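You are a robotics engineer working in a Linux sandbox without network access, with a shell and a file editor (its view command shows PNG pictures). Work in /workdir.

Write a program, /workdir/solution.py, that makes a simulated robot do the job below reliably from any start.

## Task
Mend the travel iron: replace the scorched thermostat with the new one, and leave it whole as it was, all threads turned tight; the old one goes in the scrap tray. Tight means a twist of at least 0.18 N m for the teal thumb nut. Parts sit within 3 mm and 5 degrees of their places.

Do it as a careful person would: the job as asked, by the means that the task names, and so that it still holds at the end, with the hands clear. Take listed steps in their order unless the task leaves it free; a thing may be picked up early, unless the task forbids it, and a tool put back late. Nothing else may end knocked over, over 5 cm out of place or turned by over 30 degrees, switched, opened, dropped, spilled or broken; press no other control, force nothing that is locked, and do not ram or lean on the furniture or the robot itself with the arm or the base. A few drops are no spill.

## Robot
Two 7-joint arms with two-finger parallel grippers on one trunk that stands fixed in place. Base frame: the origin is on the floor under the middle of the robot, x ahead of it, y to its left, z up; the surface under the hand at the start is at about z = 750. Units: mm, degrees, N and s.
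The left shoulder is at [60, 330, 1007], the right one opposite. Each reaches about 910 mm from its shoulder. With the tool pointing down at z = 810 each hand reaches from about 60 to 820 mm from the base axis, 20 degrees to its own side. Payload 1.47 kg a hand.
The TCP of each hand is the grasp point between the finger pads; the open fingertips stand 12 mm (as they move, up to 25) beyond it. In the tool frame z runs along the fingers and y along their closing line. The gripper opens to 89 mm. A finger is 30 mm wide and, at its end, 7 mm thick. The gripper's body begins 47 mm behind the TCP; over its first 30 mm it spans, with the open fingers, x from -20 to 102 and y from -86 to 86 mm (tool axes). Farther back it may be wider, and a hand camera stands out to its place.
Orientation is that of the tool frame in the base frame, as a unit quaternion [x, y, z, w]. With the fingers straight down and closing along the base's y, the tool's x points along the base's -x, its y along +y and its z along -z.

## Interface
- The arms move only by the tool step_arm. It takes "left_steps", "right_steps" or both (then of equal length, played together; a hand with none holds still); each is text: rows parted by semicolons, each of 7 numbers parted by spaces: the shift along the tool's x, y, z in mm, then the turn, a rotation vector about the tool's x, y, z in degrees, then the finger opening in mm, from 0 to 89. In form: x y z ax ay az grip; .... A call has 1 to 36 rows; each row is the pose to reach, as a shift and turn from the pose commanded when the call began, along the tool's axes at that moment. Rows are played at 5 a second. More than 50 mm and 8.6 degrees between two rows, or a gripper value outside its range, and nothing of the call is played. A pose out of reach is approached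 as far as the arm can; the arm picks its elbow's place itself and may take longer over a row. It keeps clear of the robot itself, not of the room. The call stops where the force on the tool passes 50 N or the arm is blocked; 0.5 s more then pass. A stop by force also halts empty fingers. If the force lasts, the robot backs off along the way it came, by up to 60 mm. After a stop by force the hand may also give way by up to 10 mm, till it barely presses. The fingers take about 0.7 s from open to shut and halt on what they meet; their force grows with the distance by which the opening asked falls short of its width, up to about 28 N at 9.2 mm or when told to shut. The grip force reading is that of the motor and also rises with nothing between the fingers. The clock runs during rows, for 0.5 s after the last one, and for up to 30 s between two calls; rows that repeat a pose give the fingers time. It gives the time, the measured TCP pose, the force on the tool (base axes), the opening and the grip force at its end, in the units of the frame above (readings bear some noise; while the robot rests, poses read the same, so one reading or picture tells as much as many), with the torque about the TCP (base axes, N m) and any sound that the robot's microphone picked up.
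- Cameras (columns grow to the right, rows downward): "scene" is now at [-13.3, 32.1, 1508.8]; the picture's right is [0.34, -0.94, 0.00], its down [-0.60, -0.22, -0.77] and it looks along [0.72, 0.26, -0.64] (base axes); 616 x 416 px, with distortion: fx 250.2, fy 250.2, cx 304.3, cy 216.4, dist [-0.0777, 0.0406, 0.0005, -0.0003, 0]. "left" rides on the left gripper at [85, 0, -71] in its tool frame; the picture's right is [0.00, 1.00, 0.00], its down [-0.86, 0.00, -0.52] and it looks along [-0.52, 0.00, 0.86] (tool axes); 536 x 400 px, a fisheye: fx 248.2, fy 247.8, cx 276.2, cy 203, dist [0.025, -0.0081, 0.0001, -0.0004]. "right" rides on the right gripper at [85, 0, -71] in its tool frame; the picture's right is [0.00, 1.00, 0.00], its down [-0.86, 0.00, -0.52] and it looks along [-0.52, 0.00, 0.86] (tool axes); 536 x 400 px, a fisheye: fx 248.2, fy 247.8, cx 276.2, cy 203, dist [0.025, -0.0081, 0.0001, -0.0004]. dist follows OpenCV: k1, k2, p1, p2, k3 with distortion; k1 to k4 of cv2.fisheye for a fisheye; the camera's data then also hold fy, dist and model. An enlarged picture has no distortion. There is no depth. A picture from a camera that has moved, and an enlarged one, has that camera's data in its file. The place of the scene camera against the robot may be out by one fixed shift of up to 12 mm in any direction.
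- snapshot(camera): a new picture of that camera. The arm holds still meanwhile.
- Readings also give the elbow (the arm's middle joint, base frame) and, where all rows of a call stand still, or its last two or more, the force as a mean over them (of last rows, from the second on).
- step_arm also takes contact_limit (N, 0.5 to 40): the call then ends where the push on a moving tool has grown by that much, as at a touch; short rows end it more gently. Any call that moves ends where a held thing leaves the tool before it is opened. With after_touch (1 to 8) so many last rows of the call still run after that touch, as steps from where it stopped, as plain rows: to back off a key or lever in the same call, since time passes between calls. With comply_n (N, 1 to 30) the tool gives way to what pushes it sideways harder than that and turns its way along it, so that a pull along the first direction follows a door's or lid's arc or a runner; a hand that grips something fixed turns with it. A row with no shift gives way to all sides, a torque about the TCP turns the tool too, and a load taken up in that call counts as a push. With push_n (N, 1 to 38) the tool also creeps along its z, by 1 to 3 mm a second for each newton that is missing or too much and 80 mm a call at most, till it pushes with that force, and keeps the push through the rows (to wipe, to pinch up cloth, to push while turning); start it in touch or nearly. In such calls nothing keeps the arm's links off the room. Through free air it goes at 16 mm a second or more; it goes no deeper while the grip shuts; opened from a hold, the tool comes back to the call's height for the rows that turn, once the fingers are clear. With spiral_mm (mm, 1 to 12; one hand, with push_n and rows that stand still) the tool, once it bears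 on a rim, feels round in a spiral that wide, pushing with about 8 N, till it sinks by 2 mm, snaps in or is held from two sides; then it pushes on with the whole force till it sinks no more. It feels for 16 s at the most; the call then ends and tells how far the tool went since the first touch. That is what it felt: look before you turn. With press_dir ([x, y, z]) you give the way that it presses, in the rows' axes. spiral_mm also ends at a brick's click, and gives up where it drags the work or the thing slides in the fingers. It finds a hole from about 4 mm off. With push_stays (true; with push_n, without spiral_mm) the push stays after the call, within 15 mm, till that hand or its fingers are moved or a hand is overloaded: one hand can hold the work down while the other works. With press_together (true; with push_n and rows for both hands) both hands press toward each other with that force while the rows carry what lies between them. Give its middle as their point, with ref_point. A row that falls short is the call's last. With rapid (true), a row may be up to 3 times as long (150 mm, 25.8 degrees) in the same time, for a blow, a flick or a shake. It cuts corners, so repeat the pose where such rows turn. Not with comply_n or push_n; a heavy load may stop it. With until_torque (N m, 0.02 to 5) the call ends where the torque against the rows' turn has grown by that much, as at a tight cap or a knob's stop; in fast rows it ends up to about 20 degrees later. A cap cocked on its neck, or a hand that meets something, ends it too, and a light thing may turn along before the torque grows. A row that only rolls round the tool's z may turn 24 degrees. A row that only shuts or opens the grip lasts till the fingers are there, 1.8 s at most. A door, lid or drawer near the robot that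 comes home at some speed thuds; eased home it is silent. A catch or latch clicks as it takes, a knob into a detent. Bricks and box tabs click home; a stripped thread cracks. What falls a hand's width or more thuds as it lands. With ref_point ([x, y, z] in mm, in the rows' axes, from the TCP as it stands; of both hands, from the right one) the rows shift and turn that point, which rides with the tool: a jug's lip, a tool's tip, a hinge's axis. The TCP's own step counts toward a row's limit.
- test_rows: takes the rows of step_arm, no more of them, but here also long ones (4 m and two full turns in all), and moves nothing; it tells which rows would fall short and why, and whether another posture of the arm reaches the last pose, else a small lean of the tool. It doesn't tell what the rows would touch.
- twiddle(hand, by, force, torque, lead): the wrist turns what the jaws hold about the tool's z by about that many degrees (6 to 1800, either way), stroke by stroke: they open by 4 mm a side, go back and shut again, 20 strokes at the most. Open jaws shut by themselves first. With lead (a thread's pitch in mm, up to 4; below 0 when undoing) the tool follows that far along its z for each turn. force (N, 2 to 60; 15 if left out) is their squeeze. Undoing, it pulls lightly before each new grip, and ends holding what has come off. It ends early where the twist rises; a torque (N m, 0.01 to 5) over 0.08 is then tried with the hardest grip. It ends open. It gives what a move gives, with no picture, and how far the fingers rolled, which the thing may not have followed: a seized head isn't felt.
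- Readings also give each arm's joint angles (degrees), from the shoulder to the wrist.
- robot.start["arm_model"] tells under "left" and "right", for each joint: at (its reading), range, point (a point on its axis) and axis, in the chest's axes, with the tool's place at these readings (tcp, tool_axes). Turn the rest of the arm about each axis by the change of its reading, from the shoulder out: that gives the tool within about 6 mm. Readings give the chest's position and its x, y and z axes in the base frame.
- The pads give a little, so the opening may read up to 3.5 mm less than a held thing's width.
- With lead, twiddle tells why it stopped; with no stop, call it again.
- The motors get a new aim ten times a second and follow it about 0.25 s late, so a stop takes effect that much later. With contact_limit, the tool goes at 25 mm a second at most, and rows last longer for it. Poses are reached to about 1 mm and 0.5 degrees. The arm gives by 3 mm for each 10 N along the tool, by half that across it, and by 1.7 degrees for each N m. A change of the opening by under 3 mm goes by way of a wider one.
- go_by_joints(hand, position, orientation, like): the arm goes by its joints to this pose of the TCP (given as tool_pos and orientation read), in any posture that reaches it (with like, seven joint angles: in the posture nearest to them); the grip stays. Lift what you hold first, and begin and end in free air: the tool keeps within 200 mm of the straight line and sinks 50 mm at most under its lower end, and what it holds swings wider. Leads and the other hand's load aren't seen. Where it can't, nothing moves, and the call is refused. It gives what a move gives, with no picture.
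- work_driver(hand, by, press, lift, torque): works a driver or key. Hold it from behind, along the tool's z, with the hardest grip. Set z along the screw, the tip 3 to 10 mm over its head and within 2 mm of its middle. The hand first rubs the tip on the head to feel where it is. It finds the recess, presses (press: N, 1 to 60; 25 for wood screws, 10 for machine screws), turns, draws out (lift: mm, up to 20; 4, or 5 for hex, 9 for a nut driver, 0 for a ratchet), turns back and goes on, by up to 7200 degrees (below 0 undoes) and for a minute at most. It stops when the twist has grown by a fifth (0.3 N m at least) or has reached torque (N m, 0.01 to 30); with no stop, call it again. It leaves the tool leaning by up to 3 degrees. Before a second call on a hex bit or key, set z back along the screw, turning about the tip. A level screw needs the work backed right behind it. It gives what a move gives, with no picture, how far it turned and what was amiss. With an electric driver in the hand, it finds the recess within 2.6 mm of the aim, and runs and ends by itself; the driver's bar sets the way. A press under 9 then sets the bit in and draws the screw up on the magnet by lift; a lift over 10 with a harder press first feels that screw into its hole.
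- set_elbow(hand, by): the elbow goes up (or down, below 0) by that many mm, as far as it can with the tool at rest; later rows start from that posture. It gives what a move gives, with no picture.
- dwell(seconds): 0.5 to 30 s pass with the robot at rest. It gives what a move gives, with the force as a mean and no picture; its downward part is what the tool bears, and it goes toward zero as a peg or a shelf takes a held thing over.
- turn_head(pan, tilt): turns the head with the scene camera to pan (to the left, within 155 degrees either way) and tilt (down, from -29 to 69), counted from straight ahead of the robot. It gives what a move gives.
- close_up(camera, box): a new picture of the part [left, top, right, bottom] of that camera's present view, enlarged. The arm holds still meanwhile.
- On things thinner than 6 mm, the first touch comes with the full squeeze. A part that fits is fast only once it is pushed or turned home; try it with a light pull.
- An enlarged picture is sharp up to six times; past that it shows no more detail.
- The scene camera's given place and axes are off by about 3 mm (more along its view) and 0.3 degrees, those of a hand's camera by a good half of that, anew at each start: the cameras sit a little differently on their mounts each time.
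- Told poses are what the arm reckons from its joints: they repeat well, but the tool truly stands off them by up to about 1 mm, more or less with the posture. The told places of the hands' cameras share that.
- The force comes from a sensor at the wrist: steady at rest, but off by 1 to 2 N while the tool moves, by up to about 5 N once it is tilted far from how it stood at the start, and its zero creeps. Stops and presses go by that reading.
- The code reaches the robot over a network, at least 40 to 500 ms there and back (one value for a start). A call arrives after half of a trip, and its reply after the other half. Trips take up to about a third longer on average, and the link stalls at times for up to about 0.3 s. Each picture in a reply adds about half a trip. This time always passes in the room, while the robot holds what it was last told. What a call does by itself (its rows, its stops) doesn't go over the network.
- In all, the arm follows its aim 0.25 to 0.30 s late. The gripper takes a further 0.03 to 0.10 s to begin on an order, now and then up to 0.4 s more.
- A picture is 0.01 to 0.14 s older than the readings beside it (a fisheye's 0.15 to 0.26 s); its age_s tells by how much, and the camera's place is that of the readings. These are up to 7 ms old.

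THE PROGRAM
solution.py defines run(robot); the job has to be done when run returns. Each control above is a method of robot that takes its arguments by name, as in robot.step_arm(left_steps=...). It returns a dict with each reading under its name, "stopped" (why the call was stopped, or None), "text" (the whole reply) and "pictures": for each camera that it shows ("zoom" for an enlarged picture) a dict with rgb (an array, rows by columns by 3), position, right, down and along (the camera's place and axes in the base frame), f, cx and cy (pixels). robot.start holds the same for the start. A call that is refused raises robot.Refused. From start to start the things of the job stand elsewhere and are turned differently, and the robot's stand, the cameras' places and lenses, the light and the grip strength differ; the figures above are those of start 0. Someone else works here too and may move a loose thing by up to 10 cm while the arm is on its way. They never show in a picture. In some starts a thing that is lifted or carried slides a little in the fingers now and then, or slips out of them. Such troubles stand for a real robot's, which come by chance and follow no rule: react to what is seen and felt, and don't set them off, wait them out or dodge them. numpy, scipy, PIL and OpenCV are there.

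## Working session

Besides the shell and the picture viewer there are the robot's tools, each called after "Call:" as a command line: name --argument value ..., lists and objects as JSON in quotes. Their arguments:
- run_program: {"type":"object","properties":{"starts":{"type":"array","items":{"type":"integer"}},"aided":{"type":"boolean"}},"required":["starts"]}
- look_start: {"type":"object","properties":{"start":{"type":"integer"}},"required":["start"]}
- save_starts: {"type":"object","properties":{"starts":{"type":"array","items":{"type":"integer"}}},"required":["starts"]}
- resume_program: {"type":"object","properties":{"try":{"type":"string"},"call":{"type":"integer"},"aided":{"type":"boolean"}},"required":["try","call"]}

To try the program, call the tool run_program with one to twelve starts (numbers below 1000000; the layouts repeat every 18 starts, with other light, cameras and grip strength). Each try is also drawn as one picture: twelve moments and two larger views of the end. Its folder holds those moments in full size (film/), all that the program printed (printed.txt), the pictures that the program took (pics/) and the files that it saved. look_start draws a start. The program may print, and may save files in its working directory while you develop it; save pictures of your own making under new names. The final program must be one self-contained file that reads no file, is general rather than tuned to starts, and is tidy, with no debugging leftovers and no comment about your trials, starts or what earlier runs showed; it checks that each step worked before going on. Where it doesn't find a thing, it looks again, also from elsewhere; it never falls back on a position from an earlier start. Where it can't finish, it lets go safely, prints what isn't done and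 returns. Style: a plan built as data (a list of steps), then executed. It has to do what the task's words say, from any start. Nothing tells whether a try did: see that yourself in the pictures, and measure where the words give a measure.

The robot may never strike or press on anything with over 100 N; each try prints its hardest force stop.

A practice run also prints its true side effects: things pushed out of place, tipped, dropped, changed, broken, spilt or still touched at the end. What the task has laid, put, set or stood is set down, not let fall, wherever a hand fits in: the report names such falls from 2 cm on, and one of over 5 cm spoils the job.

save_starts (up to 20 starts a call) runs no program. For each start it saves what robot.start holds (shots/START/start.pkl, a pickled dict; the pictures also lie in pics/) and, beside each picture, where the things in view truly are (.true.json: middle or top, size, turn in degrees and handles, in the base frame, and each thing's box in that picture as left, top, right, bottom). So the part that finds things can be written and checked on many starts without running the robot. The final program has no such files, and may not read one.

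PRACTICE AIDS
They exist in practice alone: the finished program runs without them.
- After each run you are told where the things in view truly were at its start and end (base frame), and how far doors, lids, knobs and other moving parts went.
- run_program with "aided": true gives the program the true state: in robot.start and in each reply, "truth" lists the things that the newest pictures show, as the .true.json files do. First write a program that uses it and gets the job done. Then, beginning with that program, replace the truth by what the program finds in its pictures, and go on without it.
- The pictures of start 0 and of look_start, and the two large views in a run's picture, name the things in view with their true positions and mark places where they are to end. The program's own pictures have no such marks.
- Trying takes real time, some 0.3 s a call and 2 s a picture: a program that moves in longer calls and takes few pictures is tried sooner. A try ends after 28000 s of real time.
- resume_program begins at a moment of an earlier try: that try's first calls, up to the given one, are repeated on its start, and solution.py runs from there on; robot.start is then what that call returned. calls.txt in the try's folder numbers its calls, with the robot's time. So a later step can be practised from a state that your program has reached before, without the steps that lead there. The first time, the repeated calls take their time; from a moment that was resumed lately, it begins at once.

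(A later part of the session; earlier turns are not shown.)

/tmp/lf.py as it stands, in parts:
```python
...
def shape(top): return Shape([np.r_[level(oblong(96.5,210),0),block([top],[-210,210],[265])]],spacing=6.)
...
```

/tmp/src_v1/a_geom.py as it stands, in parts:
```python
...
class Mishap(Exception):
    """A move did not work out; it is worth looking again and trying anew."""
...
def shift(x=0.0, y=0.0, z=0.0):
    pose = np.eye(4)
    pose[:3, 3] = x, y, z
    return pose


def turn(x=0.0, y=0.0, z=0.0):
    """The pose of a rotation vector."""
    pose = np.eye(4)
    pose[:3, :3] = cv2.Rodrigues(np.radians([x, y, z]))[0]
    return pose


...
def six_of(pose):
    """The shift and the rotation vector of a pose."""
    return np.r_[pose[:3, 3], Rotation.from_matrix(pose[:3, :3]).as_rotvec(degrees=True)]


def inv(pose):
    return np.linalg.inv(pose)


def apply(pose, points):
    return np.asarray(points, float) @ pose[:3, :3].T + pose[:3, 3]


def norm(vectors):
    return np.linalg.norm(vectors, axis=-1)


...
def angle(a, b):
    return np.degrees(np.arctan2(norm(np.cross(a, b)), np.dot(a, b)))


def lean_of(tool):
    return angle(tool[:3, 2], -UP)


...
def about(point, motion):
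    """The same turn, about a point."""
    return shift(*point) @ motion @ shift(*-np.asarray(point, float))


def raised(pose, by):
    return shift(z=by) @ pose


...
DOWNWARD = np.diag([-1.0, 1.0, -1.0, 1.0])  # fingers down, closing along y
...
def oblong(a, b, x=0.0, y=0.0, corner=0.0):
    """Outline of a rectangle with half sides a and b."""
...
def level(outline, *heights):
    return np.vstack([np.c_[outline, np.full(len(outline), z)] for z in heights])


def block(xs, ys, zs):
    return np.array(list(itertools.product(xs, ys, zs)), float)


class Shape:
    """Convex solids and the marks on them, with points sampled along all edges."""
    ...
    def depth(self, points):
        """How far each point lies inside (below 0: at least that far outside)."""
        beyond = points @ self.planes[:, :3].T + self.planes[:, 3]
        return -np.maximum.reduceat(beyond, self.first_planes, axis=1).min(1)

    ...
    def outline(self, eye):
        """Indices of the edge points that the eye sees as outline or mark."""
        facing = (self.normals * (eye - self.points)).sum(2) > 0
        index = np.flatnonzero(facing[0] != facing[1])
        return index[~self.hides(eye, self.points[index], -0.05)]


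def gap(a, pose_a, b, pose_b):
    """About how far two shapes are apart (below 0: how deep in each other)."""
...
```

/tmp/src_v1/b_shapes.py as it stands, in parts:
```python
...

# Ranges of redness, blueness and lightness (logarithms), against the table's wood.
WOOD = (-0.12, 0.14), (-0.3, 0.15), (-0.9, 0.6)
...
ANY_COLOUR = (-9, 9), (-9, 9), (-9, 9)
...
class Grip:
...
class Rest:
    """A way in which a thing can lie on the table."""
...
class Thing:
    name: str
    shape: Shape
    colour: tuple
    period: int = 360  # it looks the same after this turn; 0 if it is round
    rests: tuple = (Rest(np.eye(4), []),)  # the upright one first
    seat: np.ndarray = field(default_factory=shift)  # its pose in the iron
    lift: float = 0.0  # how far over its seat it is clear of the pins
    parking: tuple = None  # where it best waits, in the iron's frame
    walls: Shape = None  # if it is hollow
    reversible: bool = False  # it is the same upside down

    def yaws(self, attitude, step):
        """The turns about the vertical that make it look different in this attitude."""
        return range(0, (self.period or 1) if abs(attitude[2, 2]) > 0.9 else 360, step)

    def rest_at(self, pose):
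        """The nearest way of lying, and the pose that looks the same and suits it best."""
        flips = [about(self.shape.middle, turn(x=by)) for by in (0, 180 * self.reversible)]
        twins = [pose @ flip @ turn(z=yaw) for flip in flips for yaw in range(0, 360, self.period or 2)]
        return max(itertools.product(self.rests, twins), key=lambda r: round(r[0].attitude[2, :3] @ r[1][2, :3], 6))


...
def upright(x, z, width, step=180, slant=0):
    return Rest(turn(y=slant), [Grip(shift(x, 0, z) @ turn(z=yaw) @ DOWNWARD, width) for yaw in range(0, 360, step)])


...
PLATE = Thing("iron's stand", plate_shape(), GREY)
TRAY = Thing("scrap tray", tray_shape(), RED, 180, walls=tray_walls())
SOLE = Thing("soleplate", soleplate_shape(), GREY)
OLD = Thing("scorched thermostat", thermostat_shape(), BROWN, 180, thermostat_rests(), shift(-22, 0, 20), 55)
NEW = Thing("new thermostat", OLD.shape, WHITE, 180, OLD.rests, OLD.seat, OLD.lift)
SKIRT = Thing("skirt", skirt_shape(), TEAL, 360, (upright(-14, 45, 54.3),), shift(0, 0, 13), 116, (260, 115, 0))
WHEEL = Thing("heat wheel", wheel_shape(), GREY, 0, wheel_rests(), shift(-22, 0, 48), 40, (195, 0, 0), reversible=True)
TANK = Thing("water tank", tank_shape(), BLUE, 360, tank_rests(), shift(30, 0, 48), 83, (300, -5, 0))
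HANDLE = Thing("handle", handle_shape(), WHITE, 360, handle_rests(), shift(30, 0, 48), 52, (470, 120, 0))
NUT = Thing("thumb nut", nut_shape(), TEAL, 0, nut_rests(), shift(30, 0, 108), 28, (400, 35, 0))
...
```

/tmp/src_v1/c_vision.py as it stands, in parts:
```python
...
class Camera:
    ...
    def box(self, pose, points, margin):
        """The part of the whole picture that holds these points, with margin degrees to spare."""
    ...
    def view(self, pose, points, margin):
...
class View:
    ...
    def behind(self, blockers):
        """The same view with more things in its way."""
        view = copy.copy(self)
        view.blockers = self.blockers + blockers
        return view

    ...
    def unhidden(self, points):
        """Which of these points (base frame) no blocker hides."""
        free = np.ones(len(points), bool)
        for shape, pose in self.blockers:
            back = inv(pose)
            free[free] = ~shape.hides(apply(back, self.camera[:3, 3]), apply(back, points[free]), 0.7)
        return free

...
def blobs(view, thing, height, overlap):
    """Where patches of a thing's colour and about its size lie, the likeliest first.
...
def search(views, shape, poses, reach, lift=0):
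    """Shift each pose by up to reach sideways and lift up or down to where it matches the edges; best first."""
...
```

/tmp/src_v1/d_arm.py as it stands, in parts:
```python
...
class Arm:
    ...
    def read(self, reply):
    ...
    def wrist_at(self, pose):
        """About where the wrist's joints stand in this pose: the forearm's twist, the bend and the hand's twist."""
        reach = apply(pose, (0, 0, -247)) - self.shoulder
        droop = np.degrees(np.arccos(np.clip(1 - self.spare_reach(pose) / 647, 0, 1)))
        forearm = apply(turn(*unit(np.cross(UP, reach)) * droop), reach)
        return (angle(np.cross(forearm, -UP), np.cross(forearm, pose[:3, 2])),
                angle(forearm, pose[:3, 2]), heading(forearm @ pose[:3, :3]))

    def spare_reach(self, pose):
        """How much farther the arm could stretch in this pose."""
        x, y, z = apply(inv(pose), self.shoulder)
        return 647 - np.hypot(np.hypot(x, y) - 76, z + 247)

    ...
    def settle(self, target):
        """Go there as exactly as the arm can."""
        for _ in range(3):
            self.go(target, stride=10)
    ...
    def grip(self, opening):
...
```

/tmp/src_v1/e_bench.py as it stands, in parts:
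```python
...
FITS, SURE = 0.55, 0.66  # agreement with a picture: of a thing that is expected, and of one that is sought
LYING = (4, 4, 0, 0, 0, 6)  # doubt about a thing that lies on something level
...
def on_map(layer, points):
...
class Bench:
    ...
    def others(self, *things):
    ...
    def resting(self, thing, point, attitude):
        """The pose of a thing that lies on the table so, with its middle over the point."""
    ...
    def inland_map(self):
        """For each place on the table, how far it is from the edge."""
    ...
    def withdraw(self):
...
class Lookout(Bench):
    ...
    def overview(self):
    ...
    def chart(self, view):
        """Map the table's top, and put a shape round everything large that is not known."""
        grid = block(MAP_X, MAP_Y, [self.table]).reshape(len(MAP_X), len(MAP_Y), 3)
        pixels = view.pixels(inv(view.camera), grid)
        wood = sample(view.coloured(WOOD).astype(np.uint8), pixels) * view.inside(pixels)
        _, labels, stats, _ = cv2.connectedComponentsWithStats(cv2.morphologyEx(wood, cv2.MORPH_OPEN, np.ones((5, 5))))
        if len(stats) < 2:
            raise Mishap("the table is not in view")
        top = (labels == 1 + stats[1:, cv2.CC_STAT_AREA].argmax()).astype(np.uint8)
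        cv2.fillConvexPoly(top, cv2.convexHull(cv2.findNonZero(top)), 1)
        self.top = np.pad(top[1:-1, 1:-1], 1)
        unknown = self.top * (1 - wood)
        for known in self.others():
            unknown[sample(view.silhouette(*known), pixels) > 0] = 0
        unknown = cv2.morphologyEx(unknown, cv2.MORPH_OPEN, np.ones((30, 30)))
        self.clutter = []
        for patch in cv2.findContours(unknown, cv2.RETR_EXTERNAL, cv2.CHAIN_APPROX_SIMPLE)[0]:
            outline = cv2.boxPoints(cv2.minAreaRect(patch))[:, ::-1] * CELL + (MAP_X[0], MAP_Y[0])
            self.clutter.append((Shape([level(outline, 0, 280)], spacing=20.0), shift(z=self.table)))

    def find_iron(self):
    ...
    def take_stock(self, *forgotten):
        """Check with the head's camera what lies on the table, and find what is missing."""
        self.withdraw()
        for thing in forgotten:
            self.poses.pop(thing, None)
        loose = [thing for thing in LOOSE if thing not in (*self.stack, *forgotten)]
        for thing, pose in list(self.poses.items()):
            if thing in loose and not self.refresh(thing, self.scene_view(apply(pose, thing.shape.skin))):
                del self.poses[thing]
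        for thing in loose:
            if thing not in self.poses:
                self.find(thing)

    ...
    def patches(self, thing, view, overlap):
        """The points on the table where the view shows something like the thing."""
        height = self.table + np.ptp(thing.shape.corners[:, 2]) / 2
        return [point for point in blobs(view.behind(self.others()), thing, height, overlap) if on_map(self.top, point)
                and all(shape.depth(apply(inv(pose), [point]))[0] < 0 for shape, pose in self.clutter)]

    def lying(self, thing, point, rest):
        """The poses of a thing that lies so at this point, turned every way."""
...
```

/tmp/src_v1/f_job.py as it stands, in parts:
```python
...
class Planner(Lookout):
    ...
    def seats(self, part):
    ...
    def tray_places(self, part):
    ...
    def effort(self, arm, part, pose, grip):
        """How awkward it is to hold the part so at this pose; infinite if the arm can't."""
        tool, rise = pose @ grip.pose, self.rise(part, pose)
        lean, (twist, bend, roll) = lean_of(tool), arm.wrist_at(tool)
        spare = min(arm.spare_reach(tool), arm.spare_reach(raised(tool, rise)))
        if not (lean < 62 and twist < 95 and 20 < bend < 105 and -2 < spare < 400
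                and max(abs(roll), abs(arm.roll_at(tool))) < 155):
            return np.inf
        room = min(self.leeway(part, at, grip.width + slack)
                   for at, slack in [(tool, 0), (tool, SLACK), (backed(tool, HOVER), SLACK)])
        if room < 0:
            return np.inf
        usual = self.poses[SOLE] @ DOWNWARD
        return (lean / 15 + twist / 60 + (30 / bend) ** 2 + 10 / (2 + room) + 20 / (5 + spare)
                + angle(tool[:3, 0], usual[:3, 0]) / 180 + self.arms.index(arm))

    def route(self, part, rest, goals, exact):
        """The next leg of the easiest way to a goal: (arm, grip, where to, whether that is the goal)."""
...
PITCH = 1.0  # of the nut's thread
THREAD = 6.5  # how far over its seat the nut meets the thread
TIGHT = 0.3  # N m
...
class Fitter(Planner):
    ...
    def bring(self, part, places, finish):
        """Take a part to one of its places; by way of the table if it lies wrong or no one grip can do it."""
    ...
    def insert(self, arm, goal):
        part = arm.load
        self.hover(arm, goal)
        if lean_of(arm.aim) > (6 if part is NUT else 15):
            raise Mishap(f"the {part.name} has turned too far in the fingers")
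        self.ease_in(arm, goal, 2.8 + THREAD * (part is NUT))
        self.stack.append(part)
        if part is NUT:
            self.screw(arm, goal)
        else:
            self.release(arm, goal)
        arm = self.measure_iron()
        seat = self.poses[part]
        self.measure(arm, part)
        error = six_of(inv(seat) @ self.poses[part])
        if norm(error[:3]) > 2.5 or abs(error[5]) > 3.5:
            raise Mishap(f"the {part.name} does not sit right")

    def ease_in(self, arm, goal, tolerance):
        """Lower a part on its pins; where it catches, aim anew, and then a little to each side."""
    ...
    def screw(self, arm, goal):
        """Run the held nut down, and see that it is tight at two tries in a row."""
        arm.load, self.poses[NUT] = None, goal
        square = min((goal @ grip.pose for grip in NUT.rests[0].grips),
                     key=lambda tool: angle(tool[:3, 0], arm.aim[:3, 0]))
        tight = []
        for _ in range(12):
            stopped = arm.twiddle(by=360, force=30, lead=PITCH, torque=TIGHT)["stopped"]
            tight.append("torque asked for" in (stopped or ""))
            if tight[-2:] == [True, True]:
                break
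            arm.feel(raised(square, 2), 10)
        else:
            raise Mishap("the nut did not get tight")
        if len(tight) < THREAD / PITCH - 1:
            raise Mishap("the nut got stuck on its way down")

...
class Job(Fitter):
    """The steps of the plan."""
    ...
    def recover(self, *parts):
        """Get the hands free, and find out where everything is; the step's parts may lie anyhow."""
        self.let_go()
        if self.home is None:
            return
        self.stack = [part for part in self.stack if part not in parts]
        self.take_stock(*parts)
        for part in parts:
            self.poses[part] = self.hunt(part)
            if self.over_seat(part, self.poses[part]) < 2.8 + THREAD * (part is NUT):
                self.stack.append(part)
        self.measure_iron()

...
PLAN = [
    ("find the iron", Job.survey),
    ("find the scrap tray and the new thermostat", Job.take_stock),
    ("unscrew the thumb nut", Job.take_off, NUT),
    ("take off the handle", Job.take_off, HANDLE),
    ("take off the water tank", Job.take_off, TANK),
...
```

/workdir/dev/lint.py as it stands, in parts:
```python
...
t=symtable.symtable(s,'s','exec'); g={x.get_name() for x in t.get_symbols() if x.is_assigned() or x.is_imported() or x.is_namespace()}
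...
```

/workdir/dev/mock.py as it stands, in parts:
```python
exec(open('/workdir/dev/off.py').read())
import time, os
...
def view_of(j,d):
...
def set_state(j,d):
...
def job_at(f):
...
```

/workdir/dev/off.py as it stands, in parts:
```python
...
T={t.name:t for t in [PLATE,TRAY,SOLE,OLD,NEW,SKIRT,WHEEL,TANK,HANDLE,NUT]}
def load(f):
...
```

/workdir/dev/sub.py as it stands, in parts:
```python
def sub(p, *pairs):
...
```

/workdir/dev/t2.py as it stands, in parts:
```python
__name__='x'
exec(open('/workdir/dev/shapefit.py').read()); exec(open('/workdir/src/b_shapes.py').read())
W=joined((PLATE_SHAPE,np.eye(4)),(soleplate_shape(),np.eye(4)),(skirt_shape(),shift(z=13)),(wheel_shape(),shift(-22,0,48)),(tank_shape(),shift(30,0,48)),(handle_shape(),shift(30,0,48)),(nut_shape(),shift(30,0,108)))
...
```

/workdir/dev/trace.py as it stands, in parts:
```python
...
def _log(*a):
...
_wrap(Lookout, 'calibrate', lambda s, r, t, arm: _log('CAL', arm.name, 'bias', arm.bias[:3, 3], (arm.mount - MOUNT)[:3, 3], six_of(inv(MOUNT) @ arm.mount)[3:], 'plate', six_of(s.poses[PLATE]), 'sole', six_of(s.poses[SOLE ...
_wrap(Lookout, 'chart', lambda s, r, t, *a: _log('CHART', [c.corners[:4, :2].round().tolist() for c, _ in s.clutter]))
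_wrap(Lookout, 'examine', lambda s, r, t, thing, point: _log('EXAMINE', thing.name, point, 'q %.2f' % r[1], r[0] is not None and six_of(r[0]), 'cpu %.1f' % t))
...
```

View /tmp/m.png

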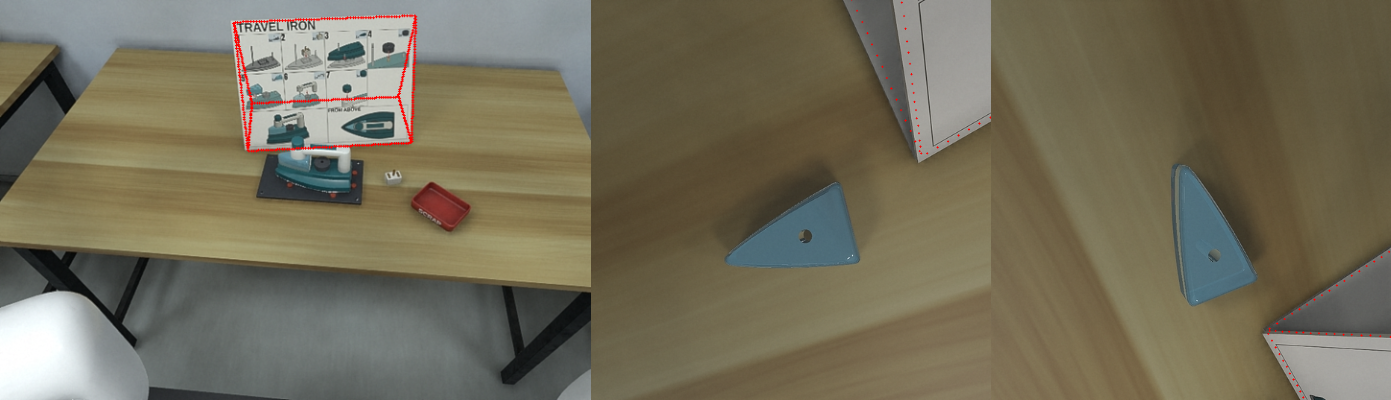

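```bash
cd /workdir && cat > /tmp/e.py <<'E'
import sys; sys.path.insert(0,'/workdir/dev')
from sub import sub
sub('/workdir/src/b_shapes.py',
('''# Ranges of redness''','''def leaflet_shape():
    return Shape([np.r_[level(oblong(96.5, 210), 0), block([50], [-210, 210], [265])]], spacing=10.0)


# Ranges of redness'''),
('''TRAY = Thing("scrap''','''LEAFLET = Thing("leaflet", leaflet_shape(), ANY_COLOUR)
TRAY = Thing("scrap'''))
sub('/workdir/src/e_bench.py',
('''            self.clutter.append((Shape([level(outline, 0, 280)], spacing=20.0), shift(z=self.table)))
''','''            self.clutter.append(self.obstacle(view.behind(self.others()), outline))

    def obstacle(self, view, outline):
        """The shape and pose of what hides this part of the table: the leaflet, or else a tall box."""
        poses = self.lying(LEAFLET, np.r_[outline.mean(0), self.table], LEAFLET.rests[0])
        pose, agreement = best_fit([view], LEAFLET, search([view], LEAFLET.shape, poses, 200)[:5], LYING)
        if agreement > SURE:
            return LEAFLET.shape, pose
        return Shape([level(outline, 0, 280)], spacing=20.0), shift(z=self.table)
'''),
('''        self.withdraw()
        for thing in forgotten:''','''        self.withdraw()
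        self.chart(self.overview())
        for thing in forgotten:'''),
('''        return [point for point in blobs(view.behind(self.others()), thing, height, overlap) if on_map(self.top, point)
                and all(shape.depth(apply(inv(pose), [point]))[0] < 0 for shape, pose in self.clutter)]
''','''        return [point for point in blobs(view.behind(self.others()), thing, height, overlap)
                if on_map(self.top, point) and view.behind(self.clutter).unhidden(point[None])[0]]
'''))
sub('/workdir/src/f_job.py',
('''THREAD = 6.5  #''','''SEATED = 2.8  # how far over its seat a part may seem to be when it is home
THREAD = 6.5  #'''),
('''self.ease_in(arm, goal, 2.8 + THREAD * (part is NUT))''','''self.ease_in(arm, goal, THREAD + 0.7 if part is NUT else SEATED)'''),
('''< 2.8 + THREAD * (part is NUT):''','''< SEATED + THREAD * (part is NUT):'''),
('''            tight.append("torque asked for"''','''            if arm.width < grips[0].width - 4:
                raise Mishap("the nut fell off the stud")
            tight.append("torque asked for"'''),
('''        square = min((goal @ grip.pose for grip in NUT.rests[0].grips),
                     key=lambda tool: angle(tool[:3, 0], arm.aim[:3, 0]))
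''','''        grips = NUT.rests[0].grips
        square = min((goal @ grip.pose for grip in grips), key=lambda tool: angle(tool[:3, 0], arm.aim[:3, 0]))
'''))
E
python /tmp/e.py
sed -i "s/_log('CHART', \[c.corners\[:4, :2\].round().tolist() for c, _ in s.clutter\])/_log('CHART', [six_of(p) if c is LEAFLET.shape else c.corners[:4, :2].round().tolist() for c, p in s.clutter], 'top', s.top.sum())/" dev/trace.py
cat > dev/leafit.py <<'E'
exec(open('/workdir/dev/mock.py').read())
import json
from PIL import Image
L=pickle.load(open('/tmp/leaf.pkl','rb'))
def true(k): t=L[k%18]; return shift(*t['centre'][:2],750)@turn(z=t['yaw']+90)
_bf=best_fit; Q=[]
def best_fit(*a,**k):
    r=_bf(*a,**k); Q.append(round(r[1],2)); return r
for r in sorted(glob.glob('/workdir/runs/019_*')+glob.glob('/workdir/runs/02[03]_*')):
    k=int(r.split('start')[1]); out=[]; j=Job(R)
    fs=[g for g in sorted(glob.glob(r+'/v*.pkl')) if 'overview' in pickle.load(open(g,'rb'))['who']]
    for f in fs[:2]+fs[3:][-2:]:
        d=load(f); set_state(j,d); Q.clear(); j.chart(view_of(j,d))
        out.append(' '.join('%.0f,%.0f,%.0f'%tuple(six_of(inv(true(k))@p)[[0,1,5]]) if s is LEAFLET.shape else 'BOX' for s,p in j.clutter)+' q%.2f t%d'%(max(Q,default=0),j.top.sum()/1000))
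    print(k,' | '.join(out))
E
time python dev/leafit.py
```

```text
Traceback (most recent call last):
  File "/tmp/e.py", line 3, in <module>
    sub('/workdir/src/b_shapes.py',
    ~~~^^^^^^^^^^^^^^^^^^^^^^^^^^^^
  File "/workdir/dev/sub.py", line 3, in sub
    s=open(p).read()
      ~~~~^^^
FileNotFoundError: [Errno 2] No such file or directory: '/workdir//workdir/src/b_shapes.py'
Traceback (most recent call last):
  File "/workdir/dev/leafit.py", line 14, in <module>
    out.append(' '.join('%.0f,%.0f,%.0f'%tuple(six_of(inv(true(k))@p)[[0,1,5]]) if s is LEAFLET.shape else 'BOX' for s,p in j.clutter)+' q%.2f t%d'%(max(Q,default=0),j.top.sum()/1000))
               ~~~~~~~~^^^^^^^^^^^^^^^^^^^^^^^^^^^^^^^^^^^^^^^^^^^^^^^^^^^^^^^^^^^^^^^^^^^^^^^^^^^^^^^^^^^^^^^^^^^^^^^^^^^^^^^^^^^^^^^
  File "/workdir/dev/leafit.py", line 14, in <genexpr>
    out.append(' '.join('%.0f,%.0f,%.0f'%tuple(six_of(inv(true(k))@p)[[0,1,5]]) if s is LEAFLET.shape else 'BOX' for s,p in j.clutter)+' q%.2f t%d'%(max(Q,default=0),j.top.sum()/1000))
                                                                                        ^^^^^^^
NameError: name 'LEAFLET' is not defined

real	0m0.534s
user	0m0.594s
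sys	0m0.041s
```

```bash
cd /workdir && sed -i "s#'/workdir/src#'src#" /tmp/e.py && python /tmp/e.py; time python dev/leafit.py 2>&1 | tail -40
```

```text
18 13,-4,-0 q1.00 t37 | 5,0,-0 q1.00 t37
19 16,12,1 q0.74 t33 | -5,6,-0 q0.90 t33 | 4,3,-0 q0.93 t33
20 15,3,0 q0.78 t34 | 5,4,1 q0.82 t35
21 8,14,0 q0.86 t37 | 5,4,-0 q0.88 t37
22 2,-1,0 q0.85 t35 | 4,0,0 q0.87 t35
23 16,1,1 BOX q0.80 t39 | 5,0,-0 q0.98 t39
24 6,-3,1 q0.97 t36 | 6,-1,-0 q0.92 t37 | 6,-0,0 q0.90 t37
25 8,13,-2 BOX q0.92 t39 | 6,-1,-1 q1.00 t39 | 6,-1,-1 q1.00 t39 | 6,-1,-1 q1.00 t39
26 1,-9,-0 q0.97 t35 | 5,1,-0 q1.00 t35 | 5,1,-0 q1.00 t35 | 5,1,-0 q1.00 t35
27 17,-8,0 q0.98 t34 | 6,2,1 q1.00 t35
28 6,-6,0 q0.82 t38 | 4,1,-0 q1.00 t38 | 4,-11,-0 q0.71 t38 | 4,-11,-0 q0.73 t38
29 11,-1,0 q0.87 t37 | 5,3,0 q0.86 t37 | 5,3,0 q0.86 t37 | 5,4,0 q0.86 t37
30 21,5,0 q0.96 t36 | 0,1,3 q0.82 t37 | 2,1,2 q0.78 t37 | 6,2,0 q1.00 t37
31 23,-0,-0 q1.00 t33 | 7,-1,-0 q0.98 t33
32 11,1,-0 BOX q1.00 t39 | 4,0,-0 q1.00 t39 | 4,0,-0 q1.00 t39 | 4,0,-0 q1.00 t39
33 6,9,-0 BOX q1.00 t38 | 7,0,0 q1.00 t38 | 7,0,0 q1.00 t38
34 25,-0,-1 q0.76 t34 | 6,2,-0 q0.85 t35
35 16,3,0 BOX q0.84 t39 | 7,1,-0 q0.84 t39 | 7,0,0 q0.96 t39
44 13,4,2 q0.78 t35 | 5,1,0 q1.00 t35 | 5,2,0 q1.00 t35 | 5,1,0 q1.00 t35
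45 -2,-12,0 q0.99 t34 | 4,1,1 q1.00 t35
46 4,-4,-0 q0.98 t38 | 5,0,-0 q1.00 t38
49 16,-14,-0 q0.96 t33 | 8,-3,-1 q0.99 t33
50 -3,6,-1 BOX q1.00 t39 | 5,1,-1 q1.00 t39
51 17,8,0 BOX q0.79 t38 | 5,-4,0 q1.00 t38 | 5,-4,0 q1.00 t38 | 5,-4,0 q1.00 t38
30 21,5,0 q0.96 t36 | 2,1,2 q0.79 t37
36 16,-7,-0 q0.90 t37 | 7,-1,-1 q0.96 t37 | 7,-1,-1 q0.96 t37
37 16,-6,0 q0.92 t32 | 6,4,0 q0.91 t32 | 6,4,-0 q0.92 t33
38 2,11,0 q0.82 t35 | 5,4,1 q0.83 t35 | 6,4,1 q0.84 t35
39 14,1,0 q0.86 t37 | 8,4,0 q0.87 t37
40 7,-4,1 q0.81 t35 | 6,-0,1 q0.86 t35 | 6,-0,1 q0.87 t35
41 12,8,0 BOX q1.00 t39 | 6,1,0 q1.00 t39
42 14,14,-1 q0.75 t37 | 6,-0,0 q1.00 t37 | 6,1,0 q1.00 t37
43 9,1,-1 BOX q1.00 t39 | 6,0,-1 q1.00 t39
51 17,5,0 BOX q0.79 t38 | 5,1,0 q1.00 t38
53 4,8,-1 BOX q1.00 t39 | 4,-0,-1 q1.00 t39 | 4,-0,-1 q1.00 t39
62 BOX q0.64 t35 | 6,-1,-1 q0.91 t35
real	0m32.713s
user	0m45.159s
sys	0m0.953s
```

```bash
cd /workdir && cat > /tmp/e.py <<'E'
import sys; sys.path.insert(0,'/workdir/dev')
from sub import sub
sub('src/b_shapes.py',
('''def leaflet_shape():
    return Shape([np.r_[level(oblong(96.5, 210), 0), block([50], [-210, 210], [265])]], spacing=10.0)
''','''def leaflet_shape(margin=0.0):
    foot, ridge = oblong(96.5 + margin, 210 + margin), oblong(margin, 210 + margin, 50)
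    return Shape([np.r_[level(foot, 0), level(ridge, 265 + margin)]], spacing=10.0)
'''),
('''leaflet_shape(), ANY_COLOUR)''','''leaflet_shape(), ANY_COLOUR, walls=leaflet_shape(9))'''),
('''# if it is hollow''','''# what to keep clear of, if that is not its shape'''))
sub('src/e_bench.py',('return LEAFLET.shape, pose','return LEAFLET.walls, pose'))
E
python /tmp/e.py; sed -i 's/LEAFLET.shape/LEAFLET.walls/' dev/trace.py dev/leafit.py; nproc
cat > dev/moved.py <<'E'
"""offline: how often is there no route for a part that lies up to 100 mm off"""
import os; os.environ['OMP_NUM_THREADS']=os.environ['OPENBLAS_NUM_THREADS']='1'
exec(open('/workdir/dev/mock.py').read())
import multiprocessing as mp
runs={}
for r in sorted(glob.glob('/workdir/runs/019_*')+glob.glob('/workdir/runs/02[03]_*')):
    if os.path.exists(r+'/state14.pkl'): runs[int(r.split('start')[1])%18]=r
N=int(sys.argv[1])
def one(k):
    r=runs[k]; rng=np.random.default_rng(k); j,d=job_at(sorted(glob.glob(r+'/v*.pkl'))[16]); out=[]
    for step,part in [(7,TRAY),(9,NEW),(10,SKIRT),(11,WHEEL),(12,TANK),(13,HANDLE),(14,NUT)]:
        s=pickle.load(open(r+'/state%02d.pkl'%step,'rb')); j.poses={T[n]:p for n,p in s['poses'].items()}; j.stack=[T[n] for n in s['stack']]; p0=j.poses[part]; n=0
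        while n<N:
            p=shift(*apply(turn(z=rng.uniform(0,360)),(rng.uniform(40,100),0,0)))@about(apply(p0,part.shape.middle),turn(z=rng.uniform(-10,10)))@p0
            room=j.room(part.shape,p,part)
            if room<3 or on_map(j.inland_map(),apply(p,part.shape.corners)).min()<10 or (part is not TRAY and gap(part.shape,p,TRAY.shape,j.poses[TRAY])<3): continue
            n+=1; j.poses[part]=p; q=OLD if part is TRAY else part
            try: j.route(q,q.rests[0],j.tray_places(q) if q is OLD else j.seats(q),q is not OLD); ok=True
            except Mishap: ok=False
            near=min([(gap(part.shape,p,t.shape,pp),t.name) for t,pp in j.poses.items() if t is not part]+[(gap(part.shape,p,*c),'leaflet') for c in j.clutter])
            out.append((ok,k,part.name,p[:2,3].round().tolist(),round(near[0]),near[1],round(min(norm((p[:3,3]-a.shoulder)[:2]) for a in j.arms))))
    return out
with mp.Pool() as P: res=sum(P.map(one,sorted(runs)),[])
for n in sorted({r[2] for r in res}): print(n,sum(not r[0] for r in res if r[2]==n),'of',sum(r[2]==n for r in res),[(r[1],r[4],r[5][:7],r[6]) for r in res if r[2]==n and not r[0]][:14])
E
time python dev/moved.py 10
```

```text
2
handle 5 of 180 [(1, 9, 'thumb n', 706), (1, 5, 'thumb n', 710), (2, 42, 'thumb n', 722), (4, 38, 'thumb n', 699), (4, 54, 'thumb n', 692)]
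heat wheel 6 of 180 [(1, 34, "iron's ", 744), (1, 15, 'water t', 728), (1, 45, "iron's ", 738), (2, 32, 'leaflet', 730), (8, 3, 'leaflet', 690), (13, 26, "iron's ", 727)]
new thermostat 0 of 180 []
scrap tray 0 of 180 []
skirt 5 of 180 [(1, 50, 'scrap t', 623), (1, 35, 'scrap t', 628), (14, 37, "iron's ", 307), (14, 51, 'handle', 309), (17, 68, 'handle', 301)]
thumb nut 10 of 180 [(1, 74, 'leaflet', 753), (1, 151, 'leaflet', 741), (1, 68, 'leaflet', 735), (1, 143, 'leaflet', 748), (1, 116, 'leaflet', 725), (2, 93, 'leaflet', 726), (2, 110, 'leaflet', 741), (2, 89, 'leaflet', 731), (2, 127, 'leaflet', 730), (8, 127, 'leaflet', 726)]
water tank 7 of 180 [(1, 6, 'handle', 631), (1, 45, 'leaflet', 774), (1, 76, 'leaflet', 730), (1, 44, 'leaflet', 731), (1, 78, 'thumb n', 727), (2, 58, 'leaflet', 731), (16, 54, 'leaflet', 731)]
real	9m9.121s
user	17m27.905s
sys	0m0.240s
```

```bash
cd /workdir
cat > /tmp/h.py <<'E'
exec(open('/workdir/dev/mock.py').read())
def setup(r,step):
    r='/workdir/runs/'+r; j,d=job_at(sorted(glob.glob(r+'/v*.pkl'))[16])
    s=pickle.load(open(r+'/state%02d.pkl'%step,'rb')); j.poses={T[n]:p for n,p in s['poses'].items()}; j.stack=[T[n] for n in s['stack']]; return j
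for r,step,part,ds in [('023_start40',13,HANDLE,(0,40,70,100)),('023_start53',10,SKIRT,(0,-40,-70,-90)),('023_start37',12,TANK,(0,20,40,80))]:
    j=setup(r,step); p0=j.poses[part]; a=j.arms[0]; print(r,len(j.clutter),{t.name:p[:2,3].round().tolist() for t,p in j.poses.items() if t not in j.stack})
    for dx in ds:
        p=shift(dx)@p0; g=part.rests[0].grips[0]; t=p@g.pose
        print('  ',t[:3,3],'lean %.0f spare %.0f %.0f'%(lean_of(t),a.spare_reach(t),a.spare_reach(raised(t,48))),np.round(a.wrist_at(t)),[round(j.effort(a,part,p,g),1) for g in part.rests[0].grips])
E
python /tmp/h.py | sed 's/np.float64//g'
```

```text
023_start40 1 {"iron's stand": [693.0, 152.0], 'scrap tray': [587.0, -124.0], 'thumb nut': [658.0, 550.0], 'handle': [568.0, 659.0], 'scorched thermostat': [587.0, -124.0]}
   [567.87 627.59 800.22] lean 17 spare 93 87 [  14.   72. -131.] [(2.2), (3.0)]
   [607.87 627.59 800.22] lean 17 spare 60 55 [  14.   78. -128.] [(2.3), (3.1)]
   [637.87 627.59 800.22] lean 17 spare 35 30 [  14.   83. -125.] [(2.5), (3.3)]
   [667.87 627.59 800.22] lean 17 spare 10 5 [  15.   91. -122.] [(3.9), (4.8)]
023_start53 1 {"iron's stand": [543.0, 102.0], 'scrap tray': [430.0, -182.0], 'thumb nut': [510.0, 500.0], 'handle': [419.0, 609.0], 'water tank': [550.0, 389.0], 'heat wheel': [541.0, 300.0], 'skirt': [430.0, 361.0], 'scorched thermostat': [430.0, -182.0]}
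   [430.06 346.9  794.14] lean 0 spare 351 341 [  0.  33. -93.] [(1.3), (2.3)]
   [390.06 346.9  794.14] lean 0 spare 390 380 [  0.  29. -93.] [(1.5), (2.5)]
   [360.06 346.9  794.14] lean 0 spare 420 408 [  0.  27. -93.] [inf, inf]
   [340.06 346.9  794.14] lean 0 spare 440 427 [  0.  26. -94.] [inf, inf]
023_start37 1 {"iron's stand": [743.0, 202.0], 'scrap tray': [770.0, -20.0], 'thumb nut': [688.0, 598.0], 'handle': [617.0, 656.0], 'water tank': [719.0, 489.0], 'scorched thermostat': [761.0, -8.0]}
   [719.29 476.87 781.1 ] lean 0 spare 47 44 [   0.   70. -103.] [(1.4), (2.4)]
   [739.29 476.87 781.1 ] lean 0 spare 28 24 [   0.   75. -102.] [(1.6), (2.6)]
   [759.29 476.87 781.1 ] lean 0 spare 8 5 [   0.   83. -102.] [(3.0), (4.0)]
   [799.29 476.87 781.1 ] lean 0 spare -31 -34 [   0.   92. -102.] [inf, inf]
```

```bash
cd /workdir && cat > /tmp/e.py <<'E'
import sys; sys.path.insert(0,'/workdir/dev')
from sub import sub
sub('src/b_shapes.py',
('''    return Rest(turn(y=slant), [Grip(shift(x, 0, z) @ turn(z=yaw) @ DOWNWARD, width) for yaw in range(0, 360, step)])
''','''    """Standing as it should; a leaning hand reaches farther, but can only bring it nearer."""
    grips = [Grip(shift(x, 0, z - 18 + abs(lean) / 5) @ turn(z=yaw) @ turn(y=lean) @ shift(z=18) @ DOWNWARD,
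                  width, exact=lean == 0)
             for lean in (0, 20, -20) for yaw in range(0, 360, step)]
    return Rest(turn(y=slant), grips)
'''))
E
python /tmp/e.py; cat dev/which.py dev/topple.py | cut -c1-260; python - <<'E'
import pickle,glob,numpy as np
st=pickle.load(open(glob.glob('/workdir/shots/*/start.pkl')[0],'rb')); m=st['arm_model']['left']
js=m['joints'] if isinstance(m,dict) and 'joints' in m else m
print([j['range'] for j in js]); P=np.array([j['point'] for j in js]); print(np.linalg.norm(np.diff(P,axis=0),axis=1).round())
E
```

```text
_STARTS = {3: (347.8, 179.6, 1117.1), 8: (327.0, 628.2, 1149.7), 5: (381.9, 261.4, 1074.3), 17: (421.4, 191.5, 1073.5), 9: (363.8, 145.2, 1102.9), 2: (333.6, 204.5, 1136.5), 11: (338.6, 195.2, 1134.7), 13: (422.6, 189.3, 1055.2), 6: (432.2, 166.4, 1074.6), 14:
def _which(robot): return min(_STARTS, key=lambda k: norm(np.subtract(_STARTS[k], robot.start['left_tool_pos'])))

_BODY = {NUT: level(oval(13.4), 0, 17.4), WHEEL: level(oval(18, 16.5), 0, 14), NEW: level(oblong(17, 11), 0, 20), TANK: TANK.shape.corners, HANDLE: block([-116, -88.5], [-6.5, 6.5], [5, 40])}
def _drop(job, part, attitude):
    near = apply(job.poses[SOLE], (280, 90, 0))
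    arm, grip, goal, _ = job.route(part, part.rests[0], job.relay_places(part, part.rests[0].attitude, near), True)
    job.call_in(arm); job.pick(arm, part, grip)
    opts = [(job.effort(arm, part, raised(p, h), grip) + h / 10, raised(p, h)) for p in job.relay_places(part, attitude, near) for h in (5, 15, 25, 35, 45, 60)]
    e, place = min(opts, key=lambda o: o[0]); _log('DROP', e, six_of(place))
    job.travel(arm, place @ grip.pose); arm.grip(89); arm.load = None; arm.go(backed(arm.aim, 70), stride=15)
def _turnover(job, part, down, onward):
    rest = toppled(_BODY[part], down, onward)
    for _ in range(3):
        arm, grip, goal, direct = job.route(part, rest, job.relay_places(part, rest.onward, apply(job.poses[SOLE], (280, 90, 0))), False)
        job.call_in(arm); job.pick(arm, part, grip); job.set_down(arm, goal)
        if direct: return
def _scenario(part, *acts):
    done = []
    def step(job, part):
        if not done:
            done.append(1)
            for fn, *a in acts: fn(job, part, *a)
            raise Mishap('TOPPLED')
        job.bring(part, job.parking_places if part.parking else lambda p: job.relay_places(p, np.eye(4), (500, 0, 750)), job.set_down)
    return ('topple ' + part.name, step, part)
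_X, _Y = (1, 0, 0), (0, 1, 0)
_SCEN = {
    2: (2, [_scenario(NEW, (_turnover, -UP, _Y)), _scenario(NEW, (_drop, turn(y=62)))]),
    3: (3, [_scenario(NUT, (_turnover, -UP, _X)), _scenario(NUT, (_turnover, -UP, _X), (_turnover, _X, UP))]),
    4: (4, [_scenario(HANDLE, (_drop, turn(x=55))), _scenario(HANDLE, (_drop, turn(x=-55)))]),
    5: (5, [_scenario(TANK, (_turnover, -UP, (1, 4, 0))), _scenario(TANK, (_turnover, -UP, (1, -4, 0)))]),
    7: (4, [_scenario(HANDLE, (_drop, turn(x=-50))), _scenario(HANDLE, (_drop, turn(x=35)))]),
    1: (4, [_scenario(HANDLE, (_drop, turn(x=45))), _scenario(HANDLE, (_drop, turn(x=-35)))]),
    10: (5, [_scenario(TANK, (_turnover, -UP, (1, -4, 0))), _scenario(HANDLE, (_drop, turn(x=-45)))]),
    6: (6, [_scenario(WHEEL, (_turnover, -UP, _X)), _scenario(TANK, (_turnover, -UP, (-1, 0, 0)))]),
}
_run1 = run
def run(robot):
    k, steps = _SCEN[globals().get('_FORCE') or _which(robot)]
    PLAN[k:] = steps
    _run1(robot)Traceback (most recent call last):
  File "<stdin>", line 4, in <module>
TypeError: string indices must be integers, not 'str'
```

```bash
cd /workdir && python - <<'E'
import pickle,glob,numpy as np
st=pickle.load(open(glob.glob('/workdir/shots/*/start.pkl')[0],'rb')); m=st['arm_model']['left']
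print({k:(np.round(v).tolist() if k in('range','point','at') else '') for k,v in m.items()} if 'range' in m else str(m)[:900])
E
grep -h " J \[" runs/018_*/log.txt runs/019_*/log.txt runs/02[03]_*/log.txt | sed -E 's/.* J \[[-0-9]+, [-0-9]+, [-0-9]+, ([-0-9]+),.*/\1/' | sort -n | sed -n '1p;$p'; grep -m1 "grip<grasp.*l \[43[01]\.[0-9], 34" runs/023_start53/log.txt | cut -c1-220
```

```text
{'at': [69.0, -34.0, -28.0, 119.0, -15.0, 92.0, -136.0], 'range': [[-175.0, 175.0], [-116.0, 118.0], [-175.0, 175.0], [-3.0, 181.0], [-175.0, 175.0], [-95.0, 178.0], [-175.0, 175.0]], 'point': [[60.0, 330.0, 0.0], [60.0, 330.0, 0.0], [0.0, 483.0, 243.0], [37.0, 456.0, 269.0], [294.0, 233.0, 357.0], [294.0, 233.0, 357.0], [348.0, 180.0, 260.0]], 'axis': '', 'slides': '', 'tcp': '', 'tool_axes': ''}
19
154
[231 544]   grip<grasp<pick<bring l [430.1, 346.9, 842.5] yaw 90.2 lean 0.2 F [0.2, 0.5, -0.4] M [-0.07, 0.03, 0.0] w 35.6 g 0.0 J [4, -7, -6, 147, -1, 40, -92]   
```

```bash
cd /workdir && sed -i 's/-2 < spare < 400/-2 < spare < 440/' src/f_job.py && cat > dev/awkward.py <<'E'

# dev only: the robot itself first puts parts in awkward places, then has to fetch them
def _polar(r, b): return np.array([60 + r * np.cos(np.radians(b)), 330 + r * np.sin(np.radians(b)), 750])
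_AWK = {(583, 72): {NUT: _polar(765, 25), WHEEL: _polar(745, 6)},
        (591, -13): {WHEEL: _polar(750, 17), NUT: _polar(750, 20)},
        (435, -146): {SKIRT: np.array([364, 330, 750]), WHEEL: np.array([345, 320, 750]), NUT: np.array([345, 350, 750])},
        (543, -115): {TANK: np.array([622, 275, 750]), NUT: np.array([642, 290, 750]), WHEEL: np.array([640, 270, 750])},
        (657, -37): 'fall'}
_run1 = run
def run(robot):
    at = next((t['centre'] for t in robot.start['truth'] if t['name'] == 'new thermostat'), (0, 0))
    scen = next((v for k, v in _AWK.items() if norm(np.subtract(k, at[:2])) < 3), {})
    if scen == 'fall':
        ease, done = Job.ease_in, []
        def ease_in(job, arm, goal, tol):
            if arm.load is NUT and not done:
                done.append(1); arm.settle(shift(-3, 2) @ arm.aim); tol = 14
            ease(job, arm, goal, tol)
        Job.ease_in, scen = ease_in, {}
    def put_on(job, part):
        if part in scen:
            point = scen.pop(part); _log('AWKWARD', part.name, point)
            job.bring(part, lambda p: [job.resting(p, point, turn(z=90 + y)) for y in range(0, 360, p.period or 30)], job.set_down)
            job.tried.clear(); raise Mishap('AWKWARD ' + part.name)
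        job.put_on(part)
    PLAN[:] = [(t, put_on if s is Job.put_on else s, *a) for t, s, *a in PLAN]
    _run1(robot)
E
python build.py final && python dev/lint.py; python build.py dev 2 +dev/awkward.py
```

```text
unused globals ['run']
unused attrs []
unknown attrs set()
long []
```

Call:
run_program --starts '[143]' --aided true

```text
start 143: the program ran to its end; ended at 155 s after 77 calls; force stops 0; side effects: none; picture: runs/027_start143/film.png
truly, at the start (base frame, mm): new thermostat middle [655.0, 124.0, 770.0], turned 55.0 degrees; teal iron skirt middle [543.0, 102.0, 780.0], turned -90.0 degrees; grey heat wheel middle [543.0, 80.0, 805.0], turned -90.0 degrees; blue water tank middle [543.0, 143.0, 814.0], turned -90.0 degrees; white iron handle middle [543.0, 83.0, 828.0], turned -90.0 degrees; teal thumb nut middle [543.0, 132.0, 867.0], turned -90.0 degrees; scrap tray top [430.0, -183.0, 754.0], turned 139.0 degrees; scrap tray middle [430.0, -183.0, 762.0], turned 139.0 degrees; iron soleplate middle [543.0, 102.0, 813.0], turned -90.0 degrees
truly, at the end (base frame, mm): new thermostat middle [655.0, 124.0, 770.0], turned 55.0 degrees; teal iron skirt middle [543.0, 102.0, 780.0], turned -90.0 degrees; grey heat wheel middle [543.0, 80.0, 805.0], turned -90.0 degrees; blue water tank middle [543.0, 143.0, 814.0], turned -90.0 degrees; white iron handle middle [543.0, 83.0, 828.0], turned -90.0 degrees; teal thumb nut middle [543.0, 132.0, 867.0], turned -90.0 degrees; scrap tray top [430.0, -183.0, 754.0], turned 139.0 degrees; iron soleplate middle [543.0, 102.0, 813.0], turned -90.0 degrees; leaflet middle [793.0, -30.0, 883.0], turned -88.0 degrees; scrap tray middle [430.0, -183.0, 762.0], turned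 139.0 degrees
The iron is mended.
```

```bash
cd /workdir && grep -E "CHART|EXAMINE|MISHAP" runs/027_start143/log.txt | cut -c1-200; python build.py dev +dev/awkward.py
```

```text
[5 8] CHART [array([798.47, -20.55, 750.  ,  -0.  ,   0.  ,   1.64]), [[485.0, 35.0], [485.0, 190.0], [650.0, 190.0], [650.0, 35.0]]] top 39631
[7 8] CHART [array([799.52, -20.62, 750.  ,  -0.  ,   0.  ,   1.64])] top 39660
[35 66] CHART [array([798.17, -30.66, 749.22,  -0.  ,   0.  ,   1.65])] top 39580
[53 94] EXAMINE new thermostat [542.85  79.86 788.77] q 0.27 [531.64  64.54 847.79 110.34  41.9   95.67] cpu 17.6
[77 154] EXAMINE new thermostat [652.7  121.37 768.77] q 0.87 [ 654.84  123.89  749.22    0.     -0.   -124.53] cpu 1.8
```

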